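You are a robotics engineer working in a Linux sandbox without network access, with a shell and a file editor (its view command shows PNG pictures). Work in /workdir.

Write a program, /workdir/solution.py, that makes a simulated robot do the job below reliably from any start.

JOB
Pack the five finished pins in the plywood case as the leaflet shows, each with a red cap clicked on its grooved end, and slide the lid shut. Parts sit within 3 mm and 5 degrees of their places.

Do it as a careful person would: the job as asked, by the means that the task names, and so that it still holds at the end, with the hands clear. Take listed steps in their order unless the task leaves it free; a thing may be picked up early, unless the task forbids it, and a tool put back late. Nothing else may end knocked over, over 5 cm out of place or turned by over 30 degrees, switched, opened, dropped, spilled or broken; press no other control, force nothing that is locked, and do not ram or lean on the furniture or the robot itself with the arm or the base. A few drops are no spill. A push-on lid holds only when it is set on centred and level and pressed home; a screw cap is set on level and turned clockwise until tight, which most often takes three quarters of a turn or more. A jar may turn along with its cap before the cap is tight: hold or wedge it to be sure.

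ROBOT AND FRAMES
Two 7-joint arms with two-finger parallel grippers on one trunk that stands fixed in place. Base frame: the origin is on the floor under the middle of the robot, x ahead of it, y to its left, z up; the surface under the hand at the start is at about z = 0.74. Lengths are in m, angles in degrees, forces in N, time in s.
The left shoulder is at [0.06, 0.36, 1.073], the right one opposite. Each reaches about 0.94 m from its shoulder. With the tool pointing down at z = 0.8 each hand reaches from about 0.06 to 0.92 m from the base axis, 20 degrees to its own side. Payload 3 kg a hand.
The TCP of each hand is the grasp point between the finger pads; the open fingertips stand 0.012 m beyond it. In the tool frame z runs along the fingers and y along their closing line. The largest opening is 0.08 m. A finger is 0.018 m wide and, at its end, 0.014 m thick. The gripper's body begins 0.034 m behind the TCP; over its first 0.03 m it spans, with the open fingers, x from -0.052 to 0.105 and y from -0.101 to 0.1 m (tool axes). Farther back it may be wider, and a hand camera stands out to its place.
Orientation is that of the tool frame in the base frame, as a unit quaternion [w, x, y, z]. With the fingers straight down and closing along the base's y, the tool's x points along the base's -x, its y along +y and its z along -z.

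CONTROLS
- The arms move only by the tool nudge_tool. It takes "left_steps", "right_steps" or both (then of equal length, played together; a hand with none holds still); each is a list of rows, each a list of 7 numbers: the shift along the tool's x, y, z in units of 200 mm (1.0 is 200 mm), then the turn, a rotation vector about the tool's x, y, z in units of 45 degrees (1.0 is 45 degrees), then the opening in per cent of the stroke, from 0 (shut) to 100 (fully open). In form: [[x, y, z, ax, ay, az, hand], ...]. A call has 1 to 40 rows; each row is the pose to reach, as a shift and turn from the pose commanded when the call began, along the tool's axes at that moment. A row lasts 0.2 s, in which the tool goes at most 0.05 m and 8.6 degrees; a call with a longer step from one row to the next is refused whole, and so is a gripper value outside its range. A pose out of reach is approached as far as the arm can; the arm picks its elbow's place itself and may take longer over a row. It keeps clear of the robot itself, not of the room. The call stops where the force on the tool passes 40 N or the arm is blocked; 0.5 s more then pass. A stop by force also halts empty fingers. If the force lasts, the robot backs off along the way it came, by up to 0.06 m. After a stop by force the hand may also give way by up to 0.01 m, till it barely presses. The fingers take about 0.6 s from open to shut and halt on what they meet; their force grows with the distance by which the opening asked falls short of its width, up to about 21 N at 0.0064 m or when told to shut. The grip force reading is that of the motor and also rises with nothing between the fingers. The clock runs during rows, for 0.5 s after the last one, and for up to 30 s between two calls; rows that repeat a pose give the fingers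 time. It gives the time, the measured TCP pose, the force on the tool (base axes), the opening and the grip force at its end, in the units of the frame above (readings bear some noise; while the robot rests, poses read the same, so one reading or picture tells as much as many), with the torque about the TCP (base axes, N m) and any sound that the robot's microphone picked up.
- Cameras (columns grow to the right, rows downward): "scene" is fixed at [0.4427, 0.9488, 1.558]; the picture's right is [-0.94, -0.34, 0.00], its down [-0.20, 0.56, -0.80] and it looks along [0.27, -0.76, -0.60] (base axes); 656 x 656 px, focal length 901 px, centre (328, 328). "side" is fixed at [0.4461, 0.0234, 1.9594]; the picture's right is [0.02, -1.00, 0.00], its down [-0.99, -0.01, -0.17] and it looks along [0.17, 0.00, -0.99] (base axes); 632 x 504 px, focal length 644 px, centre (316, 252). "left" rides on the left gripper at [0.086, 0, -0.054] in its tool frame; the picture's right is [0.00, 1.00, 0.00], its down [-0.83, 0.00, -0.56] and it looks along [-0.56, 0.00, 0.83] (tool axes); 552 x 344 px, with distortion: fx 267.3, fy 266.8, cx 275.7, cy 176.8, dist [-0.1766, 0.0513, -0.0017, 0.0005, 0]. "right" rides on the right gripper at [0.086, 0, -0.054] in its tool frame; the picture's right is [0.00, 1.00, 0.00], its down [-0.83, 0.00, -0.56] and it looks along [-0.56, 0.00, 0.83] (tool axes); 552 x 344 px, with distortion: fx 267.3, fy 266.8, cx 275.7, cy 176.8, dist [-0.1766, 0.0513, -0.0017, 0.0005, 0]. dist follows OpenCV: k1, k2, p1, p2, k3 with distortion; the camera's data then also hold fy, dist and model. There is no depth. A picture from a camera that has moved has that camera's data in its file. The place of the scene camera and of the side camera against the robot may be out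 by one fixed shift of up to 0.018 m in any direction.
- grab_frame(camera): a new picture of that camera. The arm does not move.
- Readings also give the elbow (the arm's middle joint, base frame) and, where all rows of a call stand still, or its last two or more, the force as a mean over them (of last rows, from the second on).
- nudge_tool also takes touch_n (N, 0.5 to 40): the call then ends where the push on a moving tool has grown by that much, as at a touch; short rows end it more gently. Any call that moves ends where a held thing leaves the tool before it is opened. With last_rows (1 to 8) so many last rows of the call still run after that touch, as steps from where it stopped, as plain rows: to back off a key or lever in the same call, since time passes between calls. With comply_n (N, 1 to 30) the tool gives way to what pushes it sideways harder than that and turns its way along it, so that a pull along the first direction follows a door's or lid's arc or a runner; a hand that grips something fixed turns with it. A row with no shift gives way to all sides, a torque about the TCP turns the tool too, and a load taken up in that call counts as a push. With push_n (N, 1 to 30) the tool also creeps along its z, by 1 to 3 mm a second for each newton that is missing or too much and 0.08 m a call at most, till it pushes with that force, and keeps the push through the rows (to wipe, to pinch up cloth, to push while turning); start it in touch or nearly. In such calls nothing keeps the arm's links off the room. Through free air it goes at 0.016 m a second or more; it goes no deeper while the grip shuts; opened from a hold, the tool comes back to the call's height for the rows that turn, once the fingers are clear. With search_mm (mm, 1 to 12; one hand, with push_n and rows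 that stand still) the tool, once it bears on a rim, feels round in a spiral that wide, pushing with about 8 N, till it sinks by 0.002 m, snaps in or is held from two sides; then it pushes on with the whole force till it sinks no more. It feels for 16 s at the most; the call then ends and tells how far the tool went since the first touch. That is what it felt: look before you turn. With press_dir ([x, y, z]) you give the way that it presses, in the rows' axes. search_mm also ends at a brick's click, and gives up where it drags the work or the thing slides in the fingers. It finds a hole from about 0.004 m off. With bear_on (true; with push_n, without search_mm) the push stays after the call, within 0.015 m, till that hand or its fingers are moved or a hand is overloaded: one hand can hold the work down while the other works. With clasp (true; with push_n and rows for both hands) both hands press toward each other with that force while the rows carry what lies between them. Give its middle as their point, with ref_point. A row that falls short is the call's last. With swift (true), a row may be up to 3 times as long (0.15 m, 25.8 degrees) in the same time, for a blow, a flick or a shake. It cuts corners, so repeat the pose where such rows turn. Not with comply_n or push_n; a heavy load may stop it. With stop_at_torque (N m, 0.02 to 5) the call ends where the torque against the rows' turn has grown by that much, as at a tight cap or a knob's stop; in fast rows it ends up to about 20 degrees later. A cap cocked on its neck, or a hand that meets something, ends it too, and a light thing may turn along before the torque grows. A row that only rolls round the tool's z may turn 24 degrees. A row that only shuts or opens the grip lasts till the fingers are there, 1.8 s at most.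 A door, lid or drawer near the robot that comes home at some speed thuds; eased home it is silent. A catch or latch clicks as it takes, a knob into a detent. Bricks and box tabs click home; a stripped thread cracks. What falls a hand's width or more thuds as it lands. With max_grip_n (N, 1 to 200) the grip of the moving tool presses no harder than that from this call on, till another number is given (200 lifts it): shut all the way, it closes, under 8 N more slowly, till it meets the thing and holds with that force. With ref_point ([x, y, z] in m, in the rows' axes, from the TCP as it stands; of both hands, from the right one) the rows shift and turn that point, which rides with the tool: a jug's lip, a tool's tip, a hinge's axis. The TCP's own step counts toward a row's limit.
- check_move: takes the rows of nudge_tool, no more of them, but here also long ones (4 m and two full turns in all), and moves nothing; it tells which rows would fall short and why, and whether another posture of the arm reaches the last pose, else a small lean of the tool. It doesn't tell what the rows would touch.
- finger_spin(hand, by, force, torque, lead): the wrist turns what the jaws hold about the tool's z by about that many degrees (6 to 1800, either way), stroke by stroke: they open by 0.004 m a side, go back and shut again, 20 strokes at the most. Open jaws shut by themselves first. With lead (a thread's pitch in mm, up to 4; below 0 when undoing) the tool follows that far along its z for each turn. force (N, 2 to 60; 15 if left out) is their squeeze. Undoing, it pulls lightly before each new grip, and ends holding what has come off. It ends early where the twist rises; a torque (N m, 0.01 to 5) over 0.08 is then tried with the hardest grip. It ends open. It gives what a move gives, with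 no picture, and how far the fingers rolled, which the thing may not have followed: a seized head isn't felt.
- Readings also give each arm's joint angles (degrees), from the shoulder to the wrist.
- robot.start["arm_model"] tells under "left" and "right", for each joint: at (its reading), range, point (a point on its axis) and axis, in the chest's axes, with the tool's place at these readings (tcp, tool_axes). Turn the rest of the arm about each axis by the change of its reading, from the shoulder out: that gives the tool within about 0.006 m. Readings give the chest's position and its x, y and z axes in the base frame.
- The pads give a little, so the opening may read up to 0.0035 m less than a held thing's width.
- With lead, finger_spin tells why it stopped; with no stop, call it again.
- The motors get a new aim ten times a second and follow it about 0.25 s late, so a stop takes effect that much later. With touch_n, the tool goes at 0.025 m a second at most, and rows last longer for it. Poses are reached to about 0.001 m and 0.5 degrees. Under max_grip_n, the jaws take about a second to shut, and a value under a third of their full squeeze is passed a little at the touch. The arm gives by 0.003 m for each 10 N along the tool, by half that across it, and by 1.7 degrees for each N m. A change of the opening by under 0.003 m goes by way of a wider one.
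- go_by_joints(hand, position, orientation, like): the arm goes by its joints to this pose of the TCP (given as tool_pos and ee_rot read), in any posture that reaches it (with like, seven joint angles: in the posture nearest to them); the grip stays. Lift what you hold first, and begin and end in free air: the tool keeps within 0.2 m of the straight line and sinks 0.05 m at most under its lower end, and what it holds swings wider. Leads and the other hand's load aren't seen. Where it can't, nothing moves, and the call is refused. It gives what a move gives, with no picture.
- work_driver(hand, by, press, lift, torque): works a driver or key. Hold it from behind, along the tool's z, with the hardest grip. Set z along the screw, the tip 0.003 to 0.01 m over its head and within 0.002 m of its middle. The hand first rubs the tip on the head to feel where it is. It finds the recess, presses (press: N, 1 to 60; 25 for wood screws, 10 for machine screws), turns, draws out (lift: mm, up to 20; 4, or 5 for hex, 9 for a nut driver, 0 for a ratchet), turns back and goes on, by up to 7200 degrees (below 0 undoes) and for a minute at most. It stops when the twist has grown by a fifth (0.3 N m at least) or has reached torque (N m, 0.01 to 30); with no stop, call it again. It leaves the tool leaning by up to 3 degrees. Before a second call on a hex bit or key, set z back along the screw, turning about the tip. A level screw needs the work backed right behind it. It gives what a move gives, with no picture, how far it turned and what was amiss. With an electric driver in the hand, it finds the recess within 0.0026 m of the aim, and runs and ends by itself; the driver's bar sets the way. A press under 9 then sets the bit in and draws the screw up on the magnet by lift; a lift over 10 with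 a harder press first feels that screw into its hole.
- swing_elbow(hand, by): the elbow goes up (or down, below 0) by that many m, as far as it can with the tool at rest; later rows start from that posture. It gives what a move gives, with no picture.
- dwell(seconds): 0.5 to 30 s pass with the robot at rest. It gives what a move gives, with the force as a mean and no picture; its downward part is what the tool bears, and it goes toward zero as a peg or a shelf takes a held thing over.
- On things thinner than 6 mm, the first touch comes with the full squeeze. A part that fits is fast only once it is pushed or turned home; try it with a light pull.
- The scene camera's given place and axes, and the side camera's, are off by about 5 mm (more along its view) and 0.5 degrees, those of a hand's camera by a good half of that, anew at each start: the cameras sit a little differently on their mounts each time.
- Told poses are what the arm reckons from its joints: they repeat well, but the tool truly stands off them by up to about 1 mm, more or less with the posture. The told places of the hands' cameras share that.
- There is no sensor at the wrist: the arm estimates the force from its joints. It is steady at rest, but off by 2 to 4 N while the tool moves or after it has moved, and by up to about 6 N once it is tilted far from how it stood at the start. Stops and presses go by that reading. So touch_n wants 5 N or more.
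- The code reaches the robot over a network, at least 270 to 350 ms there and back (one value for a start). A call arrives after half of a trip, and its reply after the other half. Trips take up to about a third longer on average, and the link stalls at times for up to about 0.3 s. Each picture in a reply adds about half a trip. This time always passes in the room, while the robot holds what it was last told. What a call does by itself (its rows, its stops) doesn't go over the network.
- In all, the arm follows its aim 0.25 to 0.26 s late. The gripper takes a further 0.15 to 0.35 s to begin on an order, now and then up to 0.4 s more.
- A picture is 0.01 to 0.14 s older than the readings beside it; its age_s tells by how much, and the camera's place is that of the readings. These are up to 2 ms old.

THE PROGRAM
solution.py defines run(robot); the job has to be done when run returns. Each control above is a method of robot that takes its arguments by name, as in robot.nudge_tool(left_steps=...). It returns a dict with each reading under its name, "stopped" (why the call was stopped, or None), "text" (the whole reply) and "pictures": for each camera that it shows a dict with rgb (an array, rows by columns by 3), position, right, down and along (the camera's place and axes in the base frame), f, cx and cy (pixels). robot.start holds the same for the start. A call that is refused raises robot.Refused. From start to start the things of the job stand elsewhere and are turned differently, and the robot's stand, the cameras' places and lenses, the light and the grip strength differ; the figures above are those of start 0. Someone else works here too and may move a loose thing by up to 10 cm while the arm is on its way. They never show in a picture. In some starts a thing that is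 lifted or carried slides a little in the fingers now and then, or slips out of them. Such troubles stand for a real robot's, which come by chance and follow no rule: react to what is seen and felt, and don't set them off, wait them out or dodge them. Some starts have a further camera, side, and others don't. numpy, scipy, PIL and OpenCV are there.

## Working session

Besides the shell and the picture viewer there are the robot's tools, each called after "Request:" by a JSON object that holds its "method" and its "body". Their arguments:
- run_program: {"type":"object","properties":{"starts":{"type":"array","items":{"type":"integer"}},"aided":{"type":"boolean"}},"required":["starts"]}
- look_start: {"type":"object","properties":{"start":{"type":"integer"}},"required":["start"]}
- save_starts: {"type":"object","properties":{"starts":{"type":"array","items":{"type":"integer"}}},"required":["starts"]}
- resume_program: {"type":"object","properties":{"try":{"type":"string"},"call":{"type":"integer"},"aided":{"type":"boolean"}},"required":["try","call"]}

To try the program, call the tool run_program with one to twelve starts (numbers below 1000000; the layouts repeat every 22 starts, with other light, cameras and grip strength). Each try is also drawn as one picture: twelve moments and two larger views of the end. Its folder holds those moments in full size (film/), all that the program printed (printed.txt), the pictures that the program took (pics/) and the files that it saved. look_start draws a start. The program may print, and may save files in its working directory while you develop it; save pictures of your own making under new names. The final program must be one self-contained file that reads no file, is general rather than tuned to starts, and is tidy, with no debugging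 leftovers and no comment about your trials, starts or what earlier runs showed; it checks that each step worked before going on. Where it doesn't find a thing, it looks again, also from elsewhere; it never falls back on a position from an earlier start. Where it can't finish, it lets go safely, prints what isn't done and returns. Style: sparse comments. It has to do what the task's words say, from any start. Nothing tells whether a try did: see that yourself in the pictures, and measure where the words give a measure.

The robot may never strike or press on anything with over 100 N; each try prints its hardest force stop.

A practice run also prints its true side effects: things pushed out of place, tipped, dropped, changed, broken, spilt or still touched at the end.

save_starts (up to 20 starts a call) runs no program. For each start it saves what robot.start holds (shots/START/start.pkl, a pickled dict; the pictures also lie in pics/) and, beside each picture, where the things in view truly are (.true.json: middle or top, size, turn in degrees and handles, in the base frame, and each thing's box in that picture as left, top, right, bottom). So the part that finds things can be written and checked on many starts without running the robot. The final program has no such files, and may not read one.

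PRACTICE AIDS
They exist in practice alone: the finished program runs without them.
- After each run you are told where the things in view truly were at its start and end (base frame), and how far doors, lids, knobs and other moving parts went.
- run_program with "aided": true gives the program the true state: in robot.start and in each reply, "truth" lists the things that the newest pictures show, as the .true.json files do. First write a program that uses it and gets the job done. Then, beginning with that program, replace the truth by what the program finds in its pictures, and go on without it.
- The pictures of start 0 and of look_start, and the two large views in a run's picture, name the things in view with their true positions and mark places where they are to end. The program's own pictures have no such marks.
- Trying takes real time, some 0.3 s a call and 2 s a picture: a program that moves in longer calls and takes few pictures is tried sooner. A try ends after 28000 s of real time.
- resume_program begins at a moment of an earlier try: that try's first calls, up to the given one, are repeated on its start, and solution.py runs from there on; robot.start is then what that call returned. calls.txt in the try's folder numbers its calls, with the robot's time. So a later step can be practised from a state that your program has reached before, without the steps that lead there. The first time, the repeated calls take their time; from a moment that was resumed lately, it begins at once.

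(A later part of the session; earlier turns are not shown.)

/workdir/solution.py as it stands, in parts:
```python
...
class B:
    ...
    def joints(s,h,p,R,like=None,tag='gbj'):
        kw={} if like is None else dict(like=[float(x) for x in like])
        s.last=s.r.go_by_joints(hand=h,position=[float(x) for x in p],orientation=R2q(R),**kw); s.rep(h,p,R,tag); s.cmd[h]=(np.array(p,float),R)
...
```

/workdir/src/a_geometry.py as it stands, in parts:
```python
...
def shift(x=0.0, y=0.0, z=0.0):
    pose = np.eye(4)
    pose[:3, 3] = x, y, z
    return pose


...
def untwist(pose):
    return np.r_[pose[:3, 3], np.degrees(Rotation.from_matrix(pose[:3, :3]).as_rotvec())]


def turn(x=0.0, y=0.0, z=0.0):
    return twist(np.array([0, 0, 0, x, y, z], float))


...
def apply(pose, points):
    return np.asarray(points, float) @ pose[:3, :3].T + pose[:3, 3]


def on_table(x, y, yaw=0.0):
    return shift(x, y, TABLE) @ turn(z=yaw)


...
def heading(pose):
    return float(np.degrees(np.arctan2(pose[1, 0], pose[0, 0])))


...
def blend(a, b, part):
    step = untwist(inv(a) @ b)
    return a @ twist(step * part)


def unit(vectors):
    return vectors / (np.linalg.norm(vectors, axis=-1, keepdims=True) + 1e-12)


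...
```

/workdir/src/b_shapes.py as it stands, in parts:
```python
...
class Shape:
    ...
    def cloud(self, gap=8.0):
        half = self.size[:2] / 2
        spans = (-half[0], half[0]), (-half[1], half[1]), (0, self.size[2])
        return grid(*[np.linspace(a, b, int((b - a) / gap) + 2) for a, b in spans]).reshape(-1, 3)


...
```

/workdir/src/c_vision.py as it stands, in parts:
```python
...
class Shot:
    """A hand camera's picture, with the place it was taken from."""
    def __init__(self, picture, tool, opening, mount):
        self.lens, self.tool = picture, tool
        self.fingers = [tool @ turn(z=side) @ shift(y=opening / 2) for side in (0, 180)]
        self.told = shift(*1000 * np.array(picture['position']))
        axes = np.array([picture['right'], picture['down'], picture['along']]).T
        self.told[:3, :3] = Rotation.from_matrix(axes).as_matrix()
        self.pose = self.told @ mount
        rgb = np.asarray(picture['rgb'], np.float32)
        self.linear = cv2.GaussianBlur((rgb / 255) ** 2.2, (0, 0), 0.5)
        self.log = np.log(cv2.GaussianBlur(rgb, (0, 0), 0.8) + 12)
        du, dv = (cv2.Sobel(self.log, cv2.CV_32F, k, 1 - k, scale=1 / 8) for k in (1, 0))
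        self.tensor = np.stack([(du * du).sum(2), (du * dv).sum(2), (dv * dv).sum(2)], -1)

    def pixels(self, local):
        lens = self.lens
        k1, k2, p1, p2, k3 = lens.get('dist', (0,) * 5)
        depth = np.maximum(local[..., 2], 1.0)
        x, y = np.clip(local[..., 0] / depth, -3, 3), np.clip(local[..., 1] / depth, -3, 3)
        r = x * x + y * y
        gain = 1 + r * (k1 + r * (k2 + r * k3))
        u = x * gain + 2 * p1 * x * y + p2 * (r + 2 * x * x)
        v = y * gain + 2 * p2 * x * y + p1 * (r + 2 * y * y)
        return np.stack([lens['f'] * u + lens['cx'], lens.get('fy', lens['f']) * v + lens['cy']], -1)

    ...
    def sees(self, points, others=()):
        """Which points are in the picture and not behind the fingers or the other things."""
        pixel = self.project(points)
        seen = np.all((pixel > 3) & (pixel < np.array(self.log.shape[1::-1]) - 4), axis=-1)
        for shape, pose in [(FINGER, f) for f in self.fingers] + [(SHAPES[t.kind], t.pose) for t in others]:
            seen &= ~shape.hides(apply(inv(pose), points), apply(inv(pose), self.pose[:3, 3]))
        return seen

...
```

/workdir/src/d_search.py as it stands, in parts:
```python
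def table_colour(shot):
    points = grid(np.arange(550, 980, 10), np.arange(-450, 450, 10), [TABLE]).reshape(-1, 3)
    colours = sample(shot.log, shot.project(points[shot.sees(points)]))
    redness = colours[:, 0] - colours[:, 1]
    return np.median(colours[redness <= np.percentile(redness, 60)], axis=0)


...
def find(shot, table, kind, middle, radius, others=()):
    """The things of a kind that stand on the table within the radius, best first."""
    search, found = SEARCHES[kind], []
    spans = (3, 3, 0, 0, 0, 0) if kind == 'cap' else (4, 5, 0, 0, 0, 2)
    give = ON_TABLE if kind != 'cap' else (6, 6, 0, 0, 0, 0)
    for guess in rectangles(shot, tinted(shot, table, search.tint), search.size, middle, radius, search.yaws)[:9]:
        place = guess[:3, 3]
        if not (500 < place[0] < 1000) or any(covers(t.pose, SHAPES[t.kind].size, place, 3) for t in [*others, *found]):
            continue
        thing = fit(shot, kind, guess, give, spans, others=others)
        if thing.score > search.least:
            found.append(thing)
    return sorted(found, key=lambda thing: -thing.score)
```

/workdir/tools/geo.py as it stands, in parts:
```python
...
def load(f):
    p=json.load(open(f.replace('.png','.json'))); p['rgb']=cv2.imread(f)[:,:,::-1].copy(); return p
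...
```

View /workdir/view/a.png

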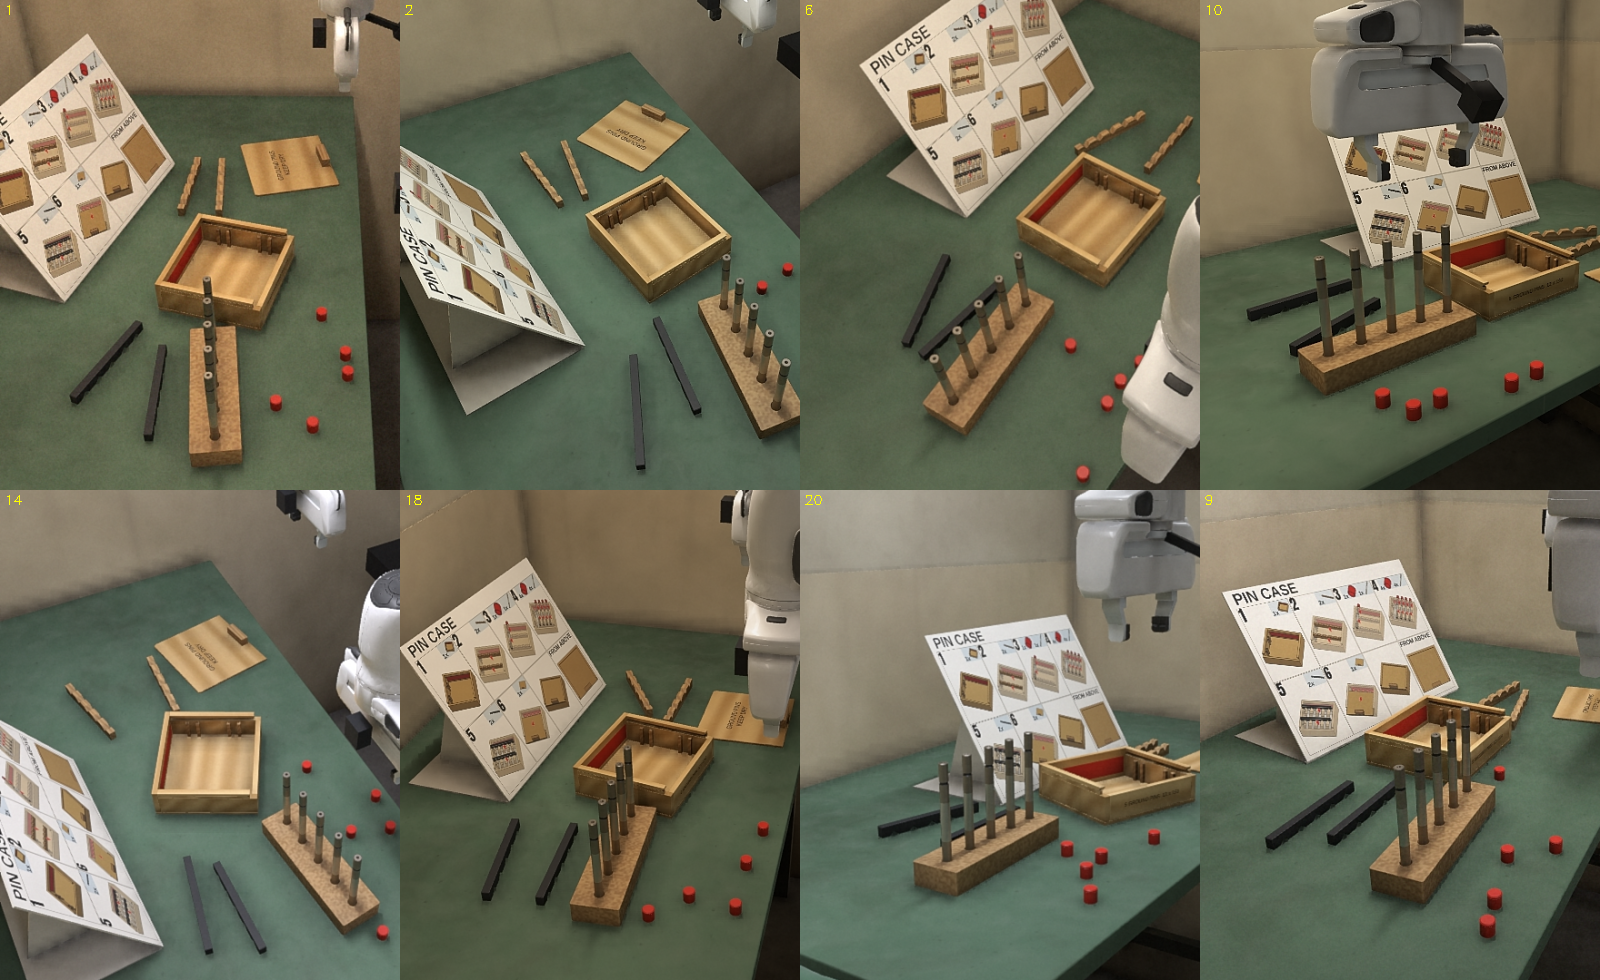

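```bash
cd /workdir && cat > src/e_arm.py <<'EOF'
# ---------------------------------------------------------------- the arms

class Setback(Exception):
    """A step went wrong in a way that another attempt may mend."""


HAND_BOXES = [((-24, -102, -50), (24, 102, -34)), ((-35, -104, -130), (35, 104, -50)), ((-53, -25, -130), (0, 25, -55)),
              ((0, -22, -130), (106, 22, -34)), ((-60, -60, -270), (60, 60, -130))]
FINGER_STEPS = [(15, -6, 12), (19, -12, -6), (23, -18, -12), (27, -34, -18)]
WRIST_BACK, WRIST_ASIDE, EASY_STRETCH, FULL_STRETCH = 207.0, 88.0, 692.0, 710.0


def clearance(tool, opening, points):
    """The least distance from the hand to the points."""
    if not len(points):
        return np.inf
    boxes = HAND_BOXES + [((-9.5, low, z0), (9.5, low + thick, z1)) for thick, z0, z1 in FINGER_STEPS
                          for low in (opening / 2, -opening / 2 - thick)]
    local = apply(inv(tool), points)
    beyond = [np.maximum(np.array(low) - local, local - np.array(high)) for low, high in boxes]
    return min(float((np.linalg.norm(b.clip(0), axis=1) + b.max(1).clip(None, 0)).min()) for b in beyond)


class Arm:
    def __init__(self, robot, side):
        self.robot, self.side, self.sign = robot, side, 1 if side == 'left' else -1
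        self.model, self.chest = robot.start['arm_model'][side], shift(*1000 * np.array(robot.start['chest position']))
        self.chest[:3, :3] = np.array(robot.start['chest axes']).T
        self.shoulder = apply(self.chest, 1000 * np.array(self.model['point'][0]))
        self.mount, self.table, self.load, self.grip = np.eye(4), None, None, 80.0
        self.read(robot.start)
        self.camera = inv(self.tool) @ Shot.told_pose(robot.start['pictures'].get(side) or self.picture())

    def read(self, reply):
        w, x, y, z = reply[self.side + '_ee_rot']
        self.tool = shift(*1000 * np.array(reply[self.side + '_tool_pos']))
        self.tool[:3, :3] = Rotation.from_quat([x, y, z, w]).as_matrix()
        self.opening, self.joints = 1000 * reply[self.side + '_width'], np.array(reply[self.side + '_joint angles'])
        self.stopped, self.heard = reply.get('stopped'), str(reply.get('heard') or '')
        if self.load and self.opening < self.load.width - 4:
            raise Setback(f'the {self.load.kind} left the fingers')

    def picture(self):
        return self.robot.grab_frame(camera=self.side)['pictures'][self.side]

    def look(self):
        picture = self.picture()
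        self.tool = Shot.told_pose(picture) @ inv(self.camera)
        shot = Shot(picture, self.tool, self.opening, self.mount)
        if self.table is None:
            self.table = table_colour(shot)
        return shot

    def stretch(self, tool):
        """How far the wrist has to be from the shoulder for a pose."""
        x, y, z = apply(inv(tool), self.shoulder)
        return float(np.hypot(np.hypot(x, y) - WRIST_ASIDE, z + WRIST_BACK))

    def play(self, steps, **options):
        rows = [[*map(float, step / [200, 200, 200, 45, 45, 45]), self.grip / 0.8] for step in steps]
        self.read(self.robot.nudge_tool(**{self.side + '_steps': rows}, **options))

    def move(self, *poses, step=42.0, touch=None, **options):
        """Go straight through the poses. False if a touch that was felt for ended it."""
        path, last = [], self.tool
        for pose in poses:
            gap = untwist(inv(last) @ pose)
            count = int(max(np.linalg.norm(gap[:3]) / step, np.linalg.norm(gap[3:]) / 7.5)) + 1
            path += [blend(last, pose, (k + 1) / count) for k in range(count)]
            last = pose
        if touch:
            options['touch_n'] = touch
        while path:
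            steps = [untwist(inv(self.tool) @ pose) for pose in path[:40]]
            count = next((k for k, s in enumerate(steps) if np.linalg.norm(s[3:]) > 160), len(steps))
            self.play(steps[:count], **options)
            if self.stopped and touch:
                return False
            miss = untwist(inv(self.tool) @ path[count - 1])
            if self.stopped or np.linalg.norm(miss[:3]) > 7 or np.linalg.norm(miss[3:]) > 4:
                raise Setback(f'the {self.side} arm did not get there ({self.stopped})')
            path = path[count:]
        return True

    def settle(self, goal, within=0.3):
        for _ in range(4):
            miss = untwist(inv(self.tool) @ goal)
            if np.linalg.norm(miss[:2]) < within and abs(miss[2]) < 3 * within and np.abs(miss[3:]).max() < within:
                return
            self.move(goal, step=15)

    def set_grip(self, opening):
        self.grip = float(opening)
        if opening:
            self.load = None
        self.play([np.zeros(6)])

    def yaw_and_lean(self, tool):
        """A pose as a yaw within the wrist's range and a lean from pointing down."""
        up = -tool[:3, 2]
        lean = unit(np.cross([0, 0, 1], up)) * np.degrees(np.arccos(up[2].clip(-1, 1)))
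        middle = -60 * self.sign
        return (heading(turn(*-lean) @ tool @ DOWN) - middle + 180) % 360 - 180 + middle, lean

    def travel(self, goal, level):
        """Up to the level, across with the wrist turning the way it can, and down to the goal."""
        start, end = (pose[:3, 3].clip([-np.inf, -np.inf, level], None) for pose in (self.tool, goal))
        (yaw0, lean0), (yaw1, lean1) = self.yaw_and_lean(self.tool), self.yaw_and_lean(goal)
        parts = np.linspace(0, 1, int(abs(yaw1 - yaw0) / 60) + 2)
        across = [at(start + t * (end - start), turn(*lean0 + t * (lean1 - lean0)) @ turn(z=yaw0 + t * (yaw1 - yaw0)) @ DOWN)
                  for t in parts]
        self.move(*across[int(self.tool[2, 3] >= level):], goal)

    def forward(self, joints):
        pose = shift(*1000 * np.array(self.model['tcp']))
        pose[:3, :3] = np.array(self.model['tool_axes']).T
        for point, axis, change in list(zip(self.model['point'], self.model['axis'], joints - self.model['at']))[::-1]:
            hinge = shift(*1000 * np.array(point))
            pose = hinge @ turn(*change * unit(np.array(axis))) @ inv(hinge) @ pose
        return self.chest @ pose

    def swing(self, goal, posture, hops=2):
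        """Change the arm's posture by its joints, in hops along the straight way to the goal."""
        start, first = self.tool[:3, 3], self.joints
        for part in np.arange(1, hops + 1) / hops:
            like = first + part * (np.array(posture) - first)
            pose = goal if part == 1 else at(start + part * (goal[:3, 3] - start), self.forward(like))
            x, y, z, w = Rotation.from_matrix(pose[:3, :3]).as_quat()
            try:
                self.read(self.robot.go_by_joints(hand=self.side, position=(pose[:3, 3] / 1000).tolist(),
                                                  orientation=[w, x, y, z], like=like.tolist()))
            except self.robot.Refused as refusal:
                if hops > 4:
                    raise Setback(f'the {self.side} arm cannot change its posture ({refusal})') from None
                return self.swing(goal, posture, hops + 1)
            if self.stopped:
                raise Setback(f'the {self.side} arm did not get there ({self.stopped})')


EOF
python3 - <<'EOF'
s=open('/workdir/src/c_vision.py').read()
s=s.replace("""        self.told = shift(*1000 * np.array(picture['position']))
        axes = np.array([picture['right'], picture['down'], picture['along']]).T
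        self.told[:3, :3] = Rotation.from_matrix(axes).as_matrix()
""","""        self.told = self.told_pose(picture)
""")
s=s.replace("""    def pixels(self, local):""","""    @staticmethod
    def told_pose(picture):
        pose = shift(*1000 * np.array(picture['position']))
        axes = np.array([picture['right'], picture['down'], picture['along']]).T
        pose[:3, :3] = Rotation.from_matrix(axes).as_matrix()
        return pose

    def pixels(self, local):""")
open('/workdir/src/c_vision.py','w').write(s)
s=open('/workdir/src/d_search.py').read()
s=s.replace("""        thing = fit(shot, kind, guess, give, spans, others=others)
        if thing.score""","""        if shot.sees(apply(guess, SHAPES[kind].cloud(12))).mean() < 0.6:
            continue
        thing = fit(shot, kind, guess, give, spans, others=others)
        if thing.score""")
open('/workdir/src/d_search.py','w').write(s)
EOF
cat > dev/debug.py <<'EOF'


import pickle as _pk, sys as _sys, time as _time
np.set_printoptions(precision=1, suppress=True, linewidth=220)
_LOG = []; _OUT = open('trace.txt', 'w'); _N = [0]
def _where(depth=2):
    f = _sys._getframe(depth); names = []
    while f and len(names) < 3:
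        n = f.f_code.co_name
        if not n.startswith(('_', '<')) and n not in ('move', 'play', 'read', 'attempt'): names.append(n)
        f = f.f_back
    return '<'.join(names)
def note(*a):
    print(*a, file=_OUT); _OUT.flush()
def _show(p): return np.r_[p[:3, 3] - [0, 0, TABLE], untwist(p)[3:]]
_read, _look, _fit = Arm.read, Arm.look, fit
def _r(self, reply):
    _N[0] += 1
    try: _read(self, reply)
    finally:
        y, l = self.yaw_and_lean(self.tool)
        note('%3d %5.1f' % (_N[0] - 2, reply['time_s']), self.side[0], _where(), self.tool[:3, 3] - [0, 0, TABLE], 'yaw %.1f' % y, l[:2], 'w %.1f' % self.opening,
             'F', np.array(reply[self.side + '_contact_force']), 'q', *self.joints.round().astype(int), self.heard, (self.stopped or '')[:130])
def _l(self):
    before = self.tool; shot = _look(self); _N[0] += 1
    shot.number = _N[0] - 2
    _LOG.append(dict(n=shot.number, side=self.side, opening=self.opening, mount=self.mount, table=self.table, where=_where(), fits=[]))
    shot.entry = _LOG[-1]
    note('%3d LOOK' % shot.number, self.side[0], _where(), 'drift', untwist(inv(before) @ self.tool)[:3])
    return shot
def fit(shot, kind, guess, *a, **k):
    t = _fit(shot, kind, guess, *a, **k)
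    if hasattr(shot, 'entry'): shot.entry['fits'].append(tuple(t))
    note('      fit', _where(), kind, _show(t.pose), 'd', untwist(inv(guess) @ t.pose), '%.2f' % t.score)
    return t
Arm.read, Arm.look = _r, _l
_run = run
def run(robot):
    try: _run(robot)
    finally: _pk.dump(_LOG, open('log.pkl', 'wb'))
EOF
cat > tools/build.sh <<'EOF'
#!/bin/bash
# build.sh final | build.sh [extra dev files]
cd /workdir
if [ "$1" = final ]; then cat src/[a-z]_*.py > solution.py; else cat src/[a-z]_*.py "$@" dev/debug.py > solution.py; fi
python3 -m py_compile solution.py && wc -l solution.py
EOF
chmod +x tools/build.sh
cat > dev/x_survey.py <<'EOF'
def run(robot):
    arms = [Arm(robot, 'right'), Arm(robot, 'left')]
    for arm in arms:
        arm.travel(on_table(450, 450 * arm.sign) @ shift(z=310) @ DOWN, TABLE + 280)
    for arm in arms:
        s = arm.sign
        for x, y, z, yaw in ((660, 20, 290, 0), (740, 110, 230, 75), (790, 150, 230, 145), (800, 330, 260, 90), (545, 240, 280, 0)):
            arm.travel(on_table(x, s * y, -s * yaw) @ shift(z=z) @ DOWN, TABLE + 220)
            arm.look()
        arm.travel(on_table(450, 450 * s) @ shift(z=310) @ DOWN, TABLE + 280)
EOF
tools/build.sh dev/x_survey.py
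```

```text
668 solution.py
```

Request:
{"method": "run_program", "body": {"starts": [1,9,13,17,20,8], "aided": true}}

```text
start 1: the program ran to its end; ended at 46 s after 24 calls; force stops 0; side effects: none; picture: runs/010_start1/film.png
truly, at the start (base frame, m): plywood case middle [0.751, -0.005, 0.769], turned -105.0 degrees; beech comb middle [0.789, -0.263, 0.75], turned -87.0 degrees; black comb middle [0.837, 0.239, 0.748], turned -89.0 degrees; beech comb middle [0.849, -0.267, 0.75], turned -95.0 degrees; black comb middle [0.919, 0.182, 0.748], turned -115.0 degrees; finished steel pin middle [0.739, 0.336, 0.823], turned -83.0 degrees; finished steel pin middle [0.744, 0.291, 0.823], turned -83.0 degrees; finished steel pin middle [0.75, 0.246, 0.823], turned -83.0 degrees; finished steel pin middle [0.755, 0.202, 0.823], turned -83.0 degrees; finished steel pin middle [0.76, 0.157, 0.823], turned -83.0 degrees; sliding plywood lid middle [0.661, -0.351, 0.752], turned -76.0 degrees; red end cap middle [0.555, 0.202, 0.749], turned -107.0 degrees; red end cap middle [0.607, 0.297, 0.749], turned -100.0 degrees; red end cap middle [0.558, 0.162, 0.749], turned -83.0 degrees; red end cap middle [0.66, 0.259, 0.749], turned -119.0 degrees; red end cap middle [0.594, 0.078, 0.749], turned -56.0 degrees
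truly, at the end (base frame, m): plywood case middle [0.751, -0.005, 0.769], turned -105.0 degrees; beech comb middle [0.789, -0.263, 0.75], turned -87.0 degrees; black comb middle [0.837, 0.239, 0.748], turned -89.0 degrees; beech comb middle [0.849, -0.267, 0.75], turned -95.0 degrees; black comb middle [0.919, 0.182, 0.748], turned -115.0 degrees; finished steel pin middle [0.739, 0.336, 0.823], turned -83.0 degrees; finished steel pin middle [0.744, 0.291, 0.823], turned -83.0 degrees; finished steel pin middle [0.75, 0.246, 0.823], turned -83.0 degrees; finished steel pin middle [0.755, 0.202, 0.823], turned -83.0 degrees; finished steel pin middle [0.76, 0.157, 0.823], turned -83.0 degrees; sliding plywood lid middle [0.661, -0.351, 0.752], turned -76.0 degrees; red end cap middle [0.555, 0.202, 0.749], turned -107.0 degrees; red end cap middle [0.607, 0.297, 0.749], turned -100.0 degrees; red end cap middle [0.558, 0.162, 0.749], turned -83.0 degrees; red end cap middle [0.66, 0.259, 0.749], turned -119.0 degrees; red end cap middle [0.594, 0.078, 0.749], turned -56.0 degrees

start 9: the program ran to its end; ended at 49 s after 24 calls; force stops 0; side effects: none; picture: runs/010_start9/film.png
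truly, at the start (base frame, m): plywood case middle [0.832, 0.0, 0.769], turned -91.0 degrees; beech comb middle [0.778, -0.215, 0.75], turned -78.0 degrees; black comb middle [0.83, 0.217, 0.748], turned -90.0 degrees; beech comb middle [0.843, -0.253, 0.75], turned -98.0 degrees; black comb middle [0.894, 0.258, 0.748], turned -91.0 degrees; finished steel pin middle [0.697, 0.328, 0.823], turned -86.0 degrees; finished steel pin middle [0.7, 0.283, 0.823], turned -86.0 degrees; finished steel pin middle [0.703, 0.238, 0.823], turned -86.0 degrees; finished steel pin middle [0.706, 0.193, 0.823], turned -86.0 degrees; finished steel pin middle [0.709, 0.149, 0.823], turned -86.0 degrees; sliding plywood lid middle [0.64, -0.317, 0.752], turned -81.0 degrees; red end cap middle [0.576, 0.361, 0.749], turned -103.0 degrees; red end cap middle [0.588, 0.318, 0.749], turned -85.0 degrees; red end cap middle [0.559, 0.19, 0.749], turned -86.0 degrees; red end cap middle [0.608, 0.234, 0.749], turned -118.0 degrees; red end cap middle [0.704, 0.045, 0.749], turned -115.0 degrees
truly, at the end (base frame, m): plywood case middle [0.832, 0.0, 0.769], turned -91.0 degrees; beech comb middle [0.778, -0.215, 0.75], turned -78.0 degrees; black comb middle [0.83, 0.217, 0.748], turned -90.0 degrees; beech comb middle [0.843, -0.253, 0.75], turned -98.0 degrees; black comb middle [0.894, 0.258, 0.748], turned -91.0 degrees; finished steel pin middle [0.697, 0.328, 0.823], turned -86.0 degrees; finished steel pin middle [0.7, 0.283, 0.823], turned -86.0 degrees; finished steel pin middle [0.703, 0.238, 0.823], turned -86.0 degrees; finished steel pin middle [0.706, 0.193, 0.823], turned -86.0 degrees; finished steel pin middle [0.709, 0.149, 0.823], turned -86.0 degrees; sliding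 plywood lid middle [0.64, -0.317, 0.752], turned -81.0 degrees; red end cap middle [0.576, 0.361, 0.749], turned -103.0 degrees; red end cap middle [0.588, 0.318, 0.749], turned -85.0 degrees; red end cap middle [0.559, 0.19, 0.749], turned -86.0 degrees; red end cap middle [0.608, 0.234, 0.749], turned -118.0 degrees; red end cap middle [0.704, 0.045, 0.749], turned -115.0 degrees

start 13: the program ran to its end; ended at 47 s after 24 calls; force stops 0; side effects: none; picture: runs/010_start13/film.png
truly, at the start (base frame, m): plywood case middle [0.787, -0.019, 0.769], turned -121.0 degrees; beech comb middle [0.882, -0.287, 0.75], turned -87.0 degrees; black comb middle [0.802, 0.249, 0.748], turned -77.0 degrees; beech comb middle [0.81, -0.294, 0.75], turned -78.0 degrees; black comb middle [0.861, 0.258, 0.748], turned -96.0 degrees; finished steel pin middle [0.717, 0.364, 0.823], turned -94.0 degrees; finished steel pin middle [0.714, 0.319, 0.823], turned -94.0 degrees; finished steel pin middle [0.711, 0.274, 0.823], turned -94.0 degrees; finished steel pin middle [0.709, 0.229, 0.823], turned -94.0 degrees; finished steel pin middle [0.706, 0.184, 0.823], turned -94.0 degrees; sliding plywood lid middle [0.683, -0.371, 0.752], turned -93.0 degrees; red end cap middle [0.589, 0.315, 0.749], turned -55.0 degrees; red end cap middle [0.569, 0.261, 0.749], turned -99.0 degrees; red end cap middle [0.568, 0.181, 0.749], turned -84.0 degrees; red end cap middle [0.622, 0.097, 0.749], turned -92.0 degrees; red end cap middle [0.635, 0.133, 0.749], turned -65.0 degrees
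truly, at the end (base frame, m): plywood case middle [0.787, -0.019, 0.769], turned -121.0 degrees; beech comb middle [0.882, -0.287, 0.75], turned -87.0 degrees; black comb middle [0.802, 0.249, 0.748], turned -77.0 degrees; beech comb middle [0.81, -0.294, 0.75], turned -78.0 degrees; black comb middle [0.861, 0.258, 0.748], turned -96.0 degrees; finished steel pin middle [0.717, 0.364, 0.823], turned -94.0 degrees; finished steel pin middle [0.714, 0.319, 0.823], turned -94.0 degrees; finished steel pin middle [0.711, 0.274, 0.823], turned -94.0 degrees; finished steel pin middle [0.709, 0.229, 0.823], turned -94.0 degrees; finished steel pin middle [0.706, 0.184, 0.823], turned -94.0 degrees; sliding plywood lid middle [0.683, -0.371, 0.752], turned -93.0 degrees; red end cap middle [0.589, 0.315, 0.749], turned -55.0 degrees; red end cap middle [0.569, 0.261, 0.749], turned -99.0 degrees; red end cap middle [0.568, 0.181, 0.749], turned -84.0 degrees; red end cap middle [0.622, 0.097, 0.749], turned -92.0 degrees; red end cap middle [0.635, 0.133, 0.749], turned -65.0 degrees

start 17: the program ran to its end; ended at 50 s after 24 calls; force stops 0; side effects: none; picture: runs/010_start17/film.png
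truly, at the start (base frame, m): plywood case middle [0.809, -0.049, 0.769], turned -89.0 degrees; beech comb middle [0.673, -0.127, 0.75], turned -108.0 degrees; black comb middle [0.818, 0.266, 0.748], turned -83.0 degrees; beech comb middle [0.824, -0.255, 0.75], turned -119.0 degrees; black comb middle [0.87, 0.156, 0.748], turned -90.0 degrees; finished steel pin middle [0.745, 0.3, 0.823], turned -100.0 degrees; finished steel pin middle [0.737, 0.256, 0.823], turned -100.0 degrees; finished steel pin middle [0.729, 0.211, 0.823], turned -100.0 degrees; finished steel pin middle [0.72, 0.167, 0.823], turned -100.0 degrees; finished steel pin middle [0.712, 0.123, 0.823], turned -100.0 degrees; sliding plywood lid middle [0.642, -0.359, 0.752], turned -98.0 degrees; red end cap middle [0.644, 0.358, 0.749], turned -111.0 degrees; red end cap middle [0.598, 0.236, 0.749], turned -95.0 degrees; red end cap middle [0.616, 0.293, 0.749], turned -87.0 degrees; red end cap middle [0.599, 0.071, 0.749], turned -76.0 degrees; red end cap middle [0.555, 0.095, 0.749], turned -68.0 degrees
truly, at the end (base frame, m): plywood case middle [0.809, -0.049, 0.769], turned -89.0 degrees; beech comb middle [0.673, -0.127, 0.75], turned -108.0 degrees; black comb middle [0.818, 0.266, 0.748], turned -83.0 degrees; beech comb middle [0.824, -0.255, 0.75], turned -119.0 degrees; black comb middle [0.87, 0.156, 0.748], turned -90.0 degrees; finished steel pin middle [0.745, 0.3, 0.823], turned -100.0 degrees; finished steel pin middle [0.737, 0.256, 0.823], turned -100.0 degrees; finished steel pin middle [0.729, 0.211, 0.823], turned -100.0 degrees; finished steel pin middle [0.72, 0.167, 0.823], turned -100.0 degrees; finished steel pin middle [0.712, 0.123, 0.823], turned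 -100.0 degrees; sliding plywood lid middle [0.642, -0.359, 0.752], turned -98.0 degrees; red end cap middle [0.644, 0.358, 0.749], turned -111.0 degrees; red end cap middle [0.598, 0.236, 0.749], turned -95.0 degrees; red end cap middle [0.616, 0.293, 0.749], turned -87.0 degrees; red end cap middle [0.599, 0.071, 0.749], turned -76.0 degrees; red end cap middle [0.555, 0.095, 0.749], turned -68.0 degrees

start 20: the program ran to its end; ended at 48 s after 24 calls; force stops 0; side effects: none; picture: runs/010_start20/film.png
truly, at the start (base frame, m): plywood case middle [0.753, -0.026, 0.769], turned -110.0 degrees; beech comb middle [0.811, -0.246, 0.75], turned -87.0 degrees; black comb middle [0.842, 0.211, 0.748], turned -90.0 degrees; beech comb middle [0.848, -0.266, 0.75], turned -89.0 degrees; black comb middle [0.931, 0.225, 0.748], turned -105.0 degrees; finished steel pin middle [0.763, 0.375, 0.823], turned -88.0 degrees; finished steel pin middle [0.764, 0.33, 0.823], turned -88.0 degrees; finished steel pin middle [0.766, 0.285, 0.823], turned -88.0 degrees; finished steel pin middle [0.767, 0.24, 0.823], turned -88.0 degrees; finished steel pin middle [0.768, 0.195, 0.823], turned -88.0 degrees; sliding plywood lid middle [0.68, -0.325, 0.752], turned -96.0 degrees; red end cap middle [0.688, 0.219, 0.749], turned -124.0 degrees; red end cap middle [0.585, 0.324, 0.749], turned -114.0 degrees; red end cap middle [0.627, 0.267, 0.749], turned -81.0 degrees; red end cap middle [0.635, 0.216, 0.749], turned -96.0 degrees; red end cap middle [0.608, 0.116, 0.749], turned -105.0 degrees
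truly, at the end (base frame, m): plywood case middle [0.753, -0.026, 0.769], turned -110.0 degrees; beech comb middle [0.811, -0.246, 0.75], turned -87.0 degrees; black comb middle [0.842, 0.211, 0.748], turned -90.0 degrees; beech comb middle [0.848, -0.266, 0.75], turned -89.0 degrees; black comb middle [0.931, 0.225, 0.748], turned -105.0 degrees; finished steel pin middle [0.763, 0.375, 0.823], turned -88.0 degrees; finished steel pin middle [0.764, 0.33, 0.823], turned -88.0 degrees; finished steel pin middle [0.766, 0.285, 0.823], turned -88.0 degrees; finished steel pin middle [0.767, 0.24, 0.823], turned -88.0 degrees; finished steel pin middle [0.768, 0.195, 0.823], turned -88.0 degrees; sliding plywood lid middle [0.68, -0.325, 0.752], turned -96.0 degrees; red end cap middle [0.688, 0.219, 0.749], turned -124.0 degrees; red end cap middle [0.585, 0.324, 0.749], turned -114.0 degrees; red end cap middle [0.627, 0.267, 0.749], turned -81.0 degrees; red end cap middle [0.635, 0.216, 0.749], turned -96.0 degrees; red end cap middle [0.608, 0.116, 0.749], turned -105.0 degrees

start 8: the program ran to its end; ended at 48 s after 24 calls; force stops 0; side effects: none; picture: runs/010_start8/film.png
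truly, at the start (base frame, m): plywood case middle [0.78, -0.042, 0.769], turned -81.0 degrees; beech comb middle [0.8, -0.266, 0.75], turned -95.0 degrees; black comb middle [0.846, 0.202, 0.748], turned -84.0 degrees; beech comb middle [0.903, -0.279, 0.75], turned -89.0 degrees; black comb middle [0.886, 0.193, 0.748], turned -90.0 degrees; finished steel pin middle [0.744, 0.306, 0.823], turned -83.0 degrees; finished steel pin middle [0.749, 0.261, 0.823], turned -83.0 degrees; finished steel pin middle [0.755, 0.217, 0.823], turned -83.0 degrees; finished steel pin middle [0.76, 0.172, 0.823], turned -83.0 degrees; finished steel pin middle [0.765, 0.127, 0.823], turned -83.0 degrees; sliding plywood lid middle [0.671, -0.312, 0.752], turned -79.0 degrees; red end cap middle [0.624, 0.333, 0.749], turned -70.0 degrees; red end cap middle [0.722, 0.362, 0.749], turned -79.0 degrees; red end cap middle [0.565, 0.173, 0.749], turned -122.0 degrees; red end cap middle [0.607, 0.088, 0.749], turned -76.0 degrees; red end cap middle [0.646, 0.173, 0.749], turned -97.0 degrees
truly, at the end (base frame, m): plywood case middle [0.78, -0.042, 0.769], turned -81.0 degrees; beech comb middle [0.8, -0.266, 0.75], turned -95.0 degrees; black comb middle [0.846, 0.202, 0.748], turned -84.0 degrees; beech comb middle [0.903, -0.279, 0.75], turned -89.0 degrees; black comb middle [0.886, 0.193, 0.748], turned -90.0 degrees; finished steel pin middle [0.744, 0.306, 0.823], turned -83.0 degrees; finished steel pin middle [0.749, 0.261, 0.823], turned -83.0 degrees; finished steel pin middle [0.755, 0.217, 0.823], turned -83.0 degrees; finished steel pin middle [0.76, 0.172, 0.823], turned -83.0 degrees; finished steel pin middle [0.765, 0.127, 0.823], turned -83.0 degrees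; sliding plywood lid middle [0.671, -0.312, 0.752], turned -79.0 degrees; red end cap middle [0.624, 0.333, 0.749], turned -70.0 degrees; red end cap middle [0.722, 0.362, 0.749], turned -79.0 degrees; red end cap middle [0.565, 0.173, 0.749], turned -122.0 degrees; red end cap middle [0.607, 0.088, 0.749], turned -76.0 degrees; red end cap middle [0.646, 0.173, 0.749], turned -97.0 degrees
```

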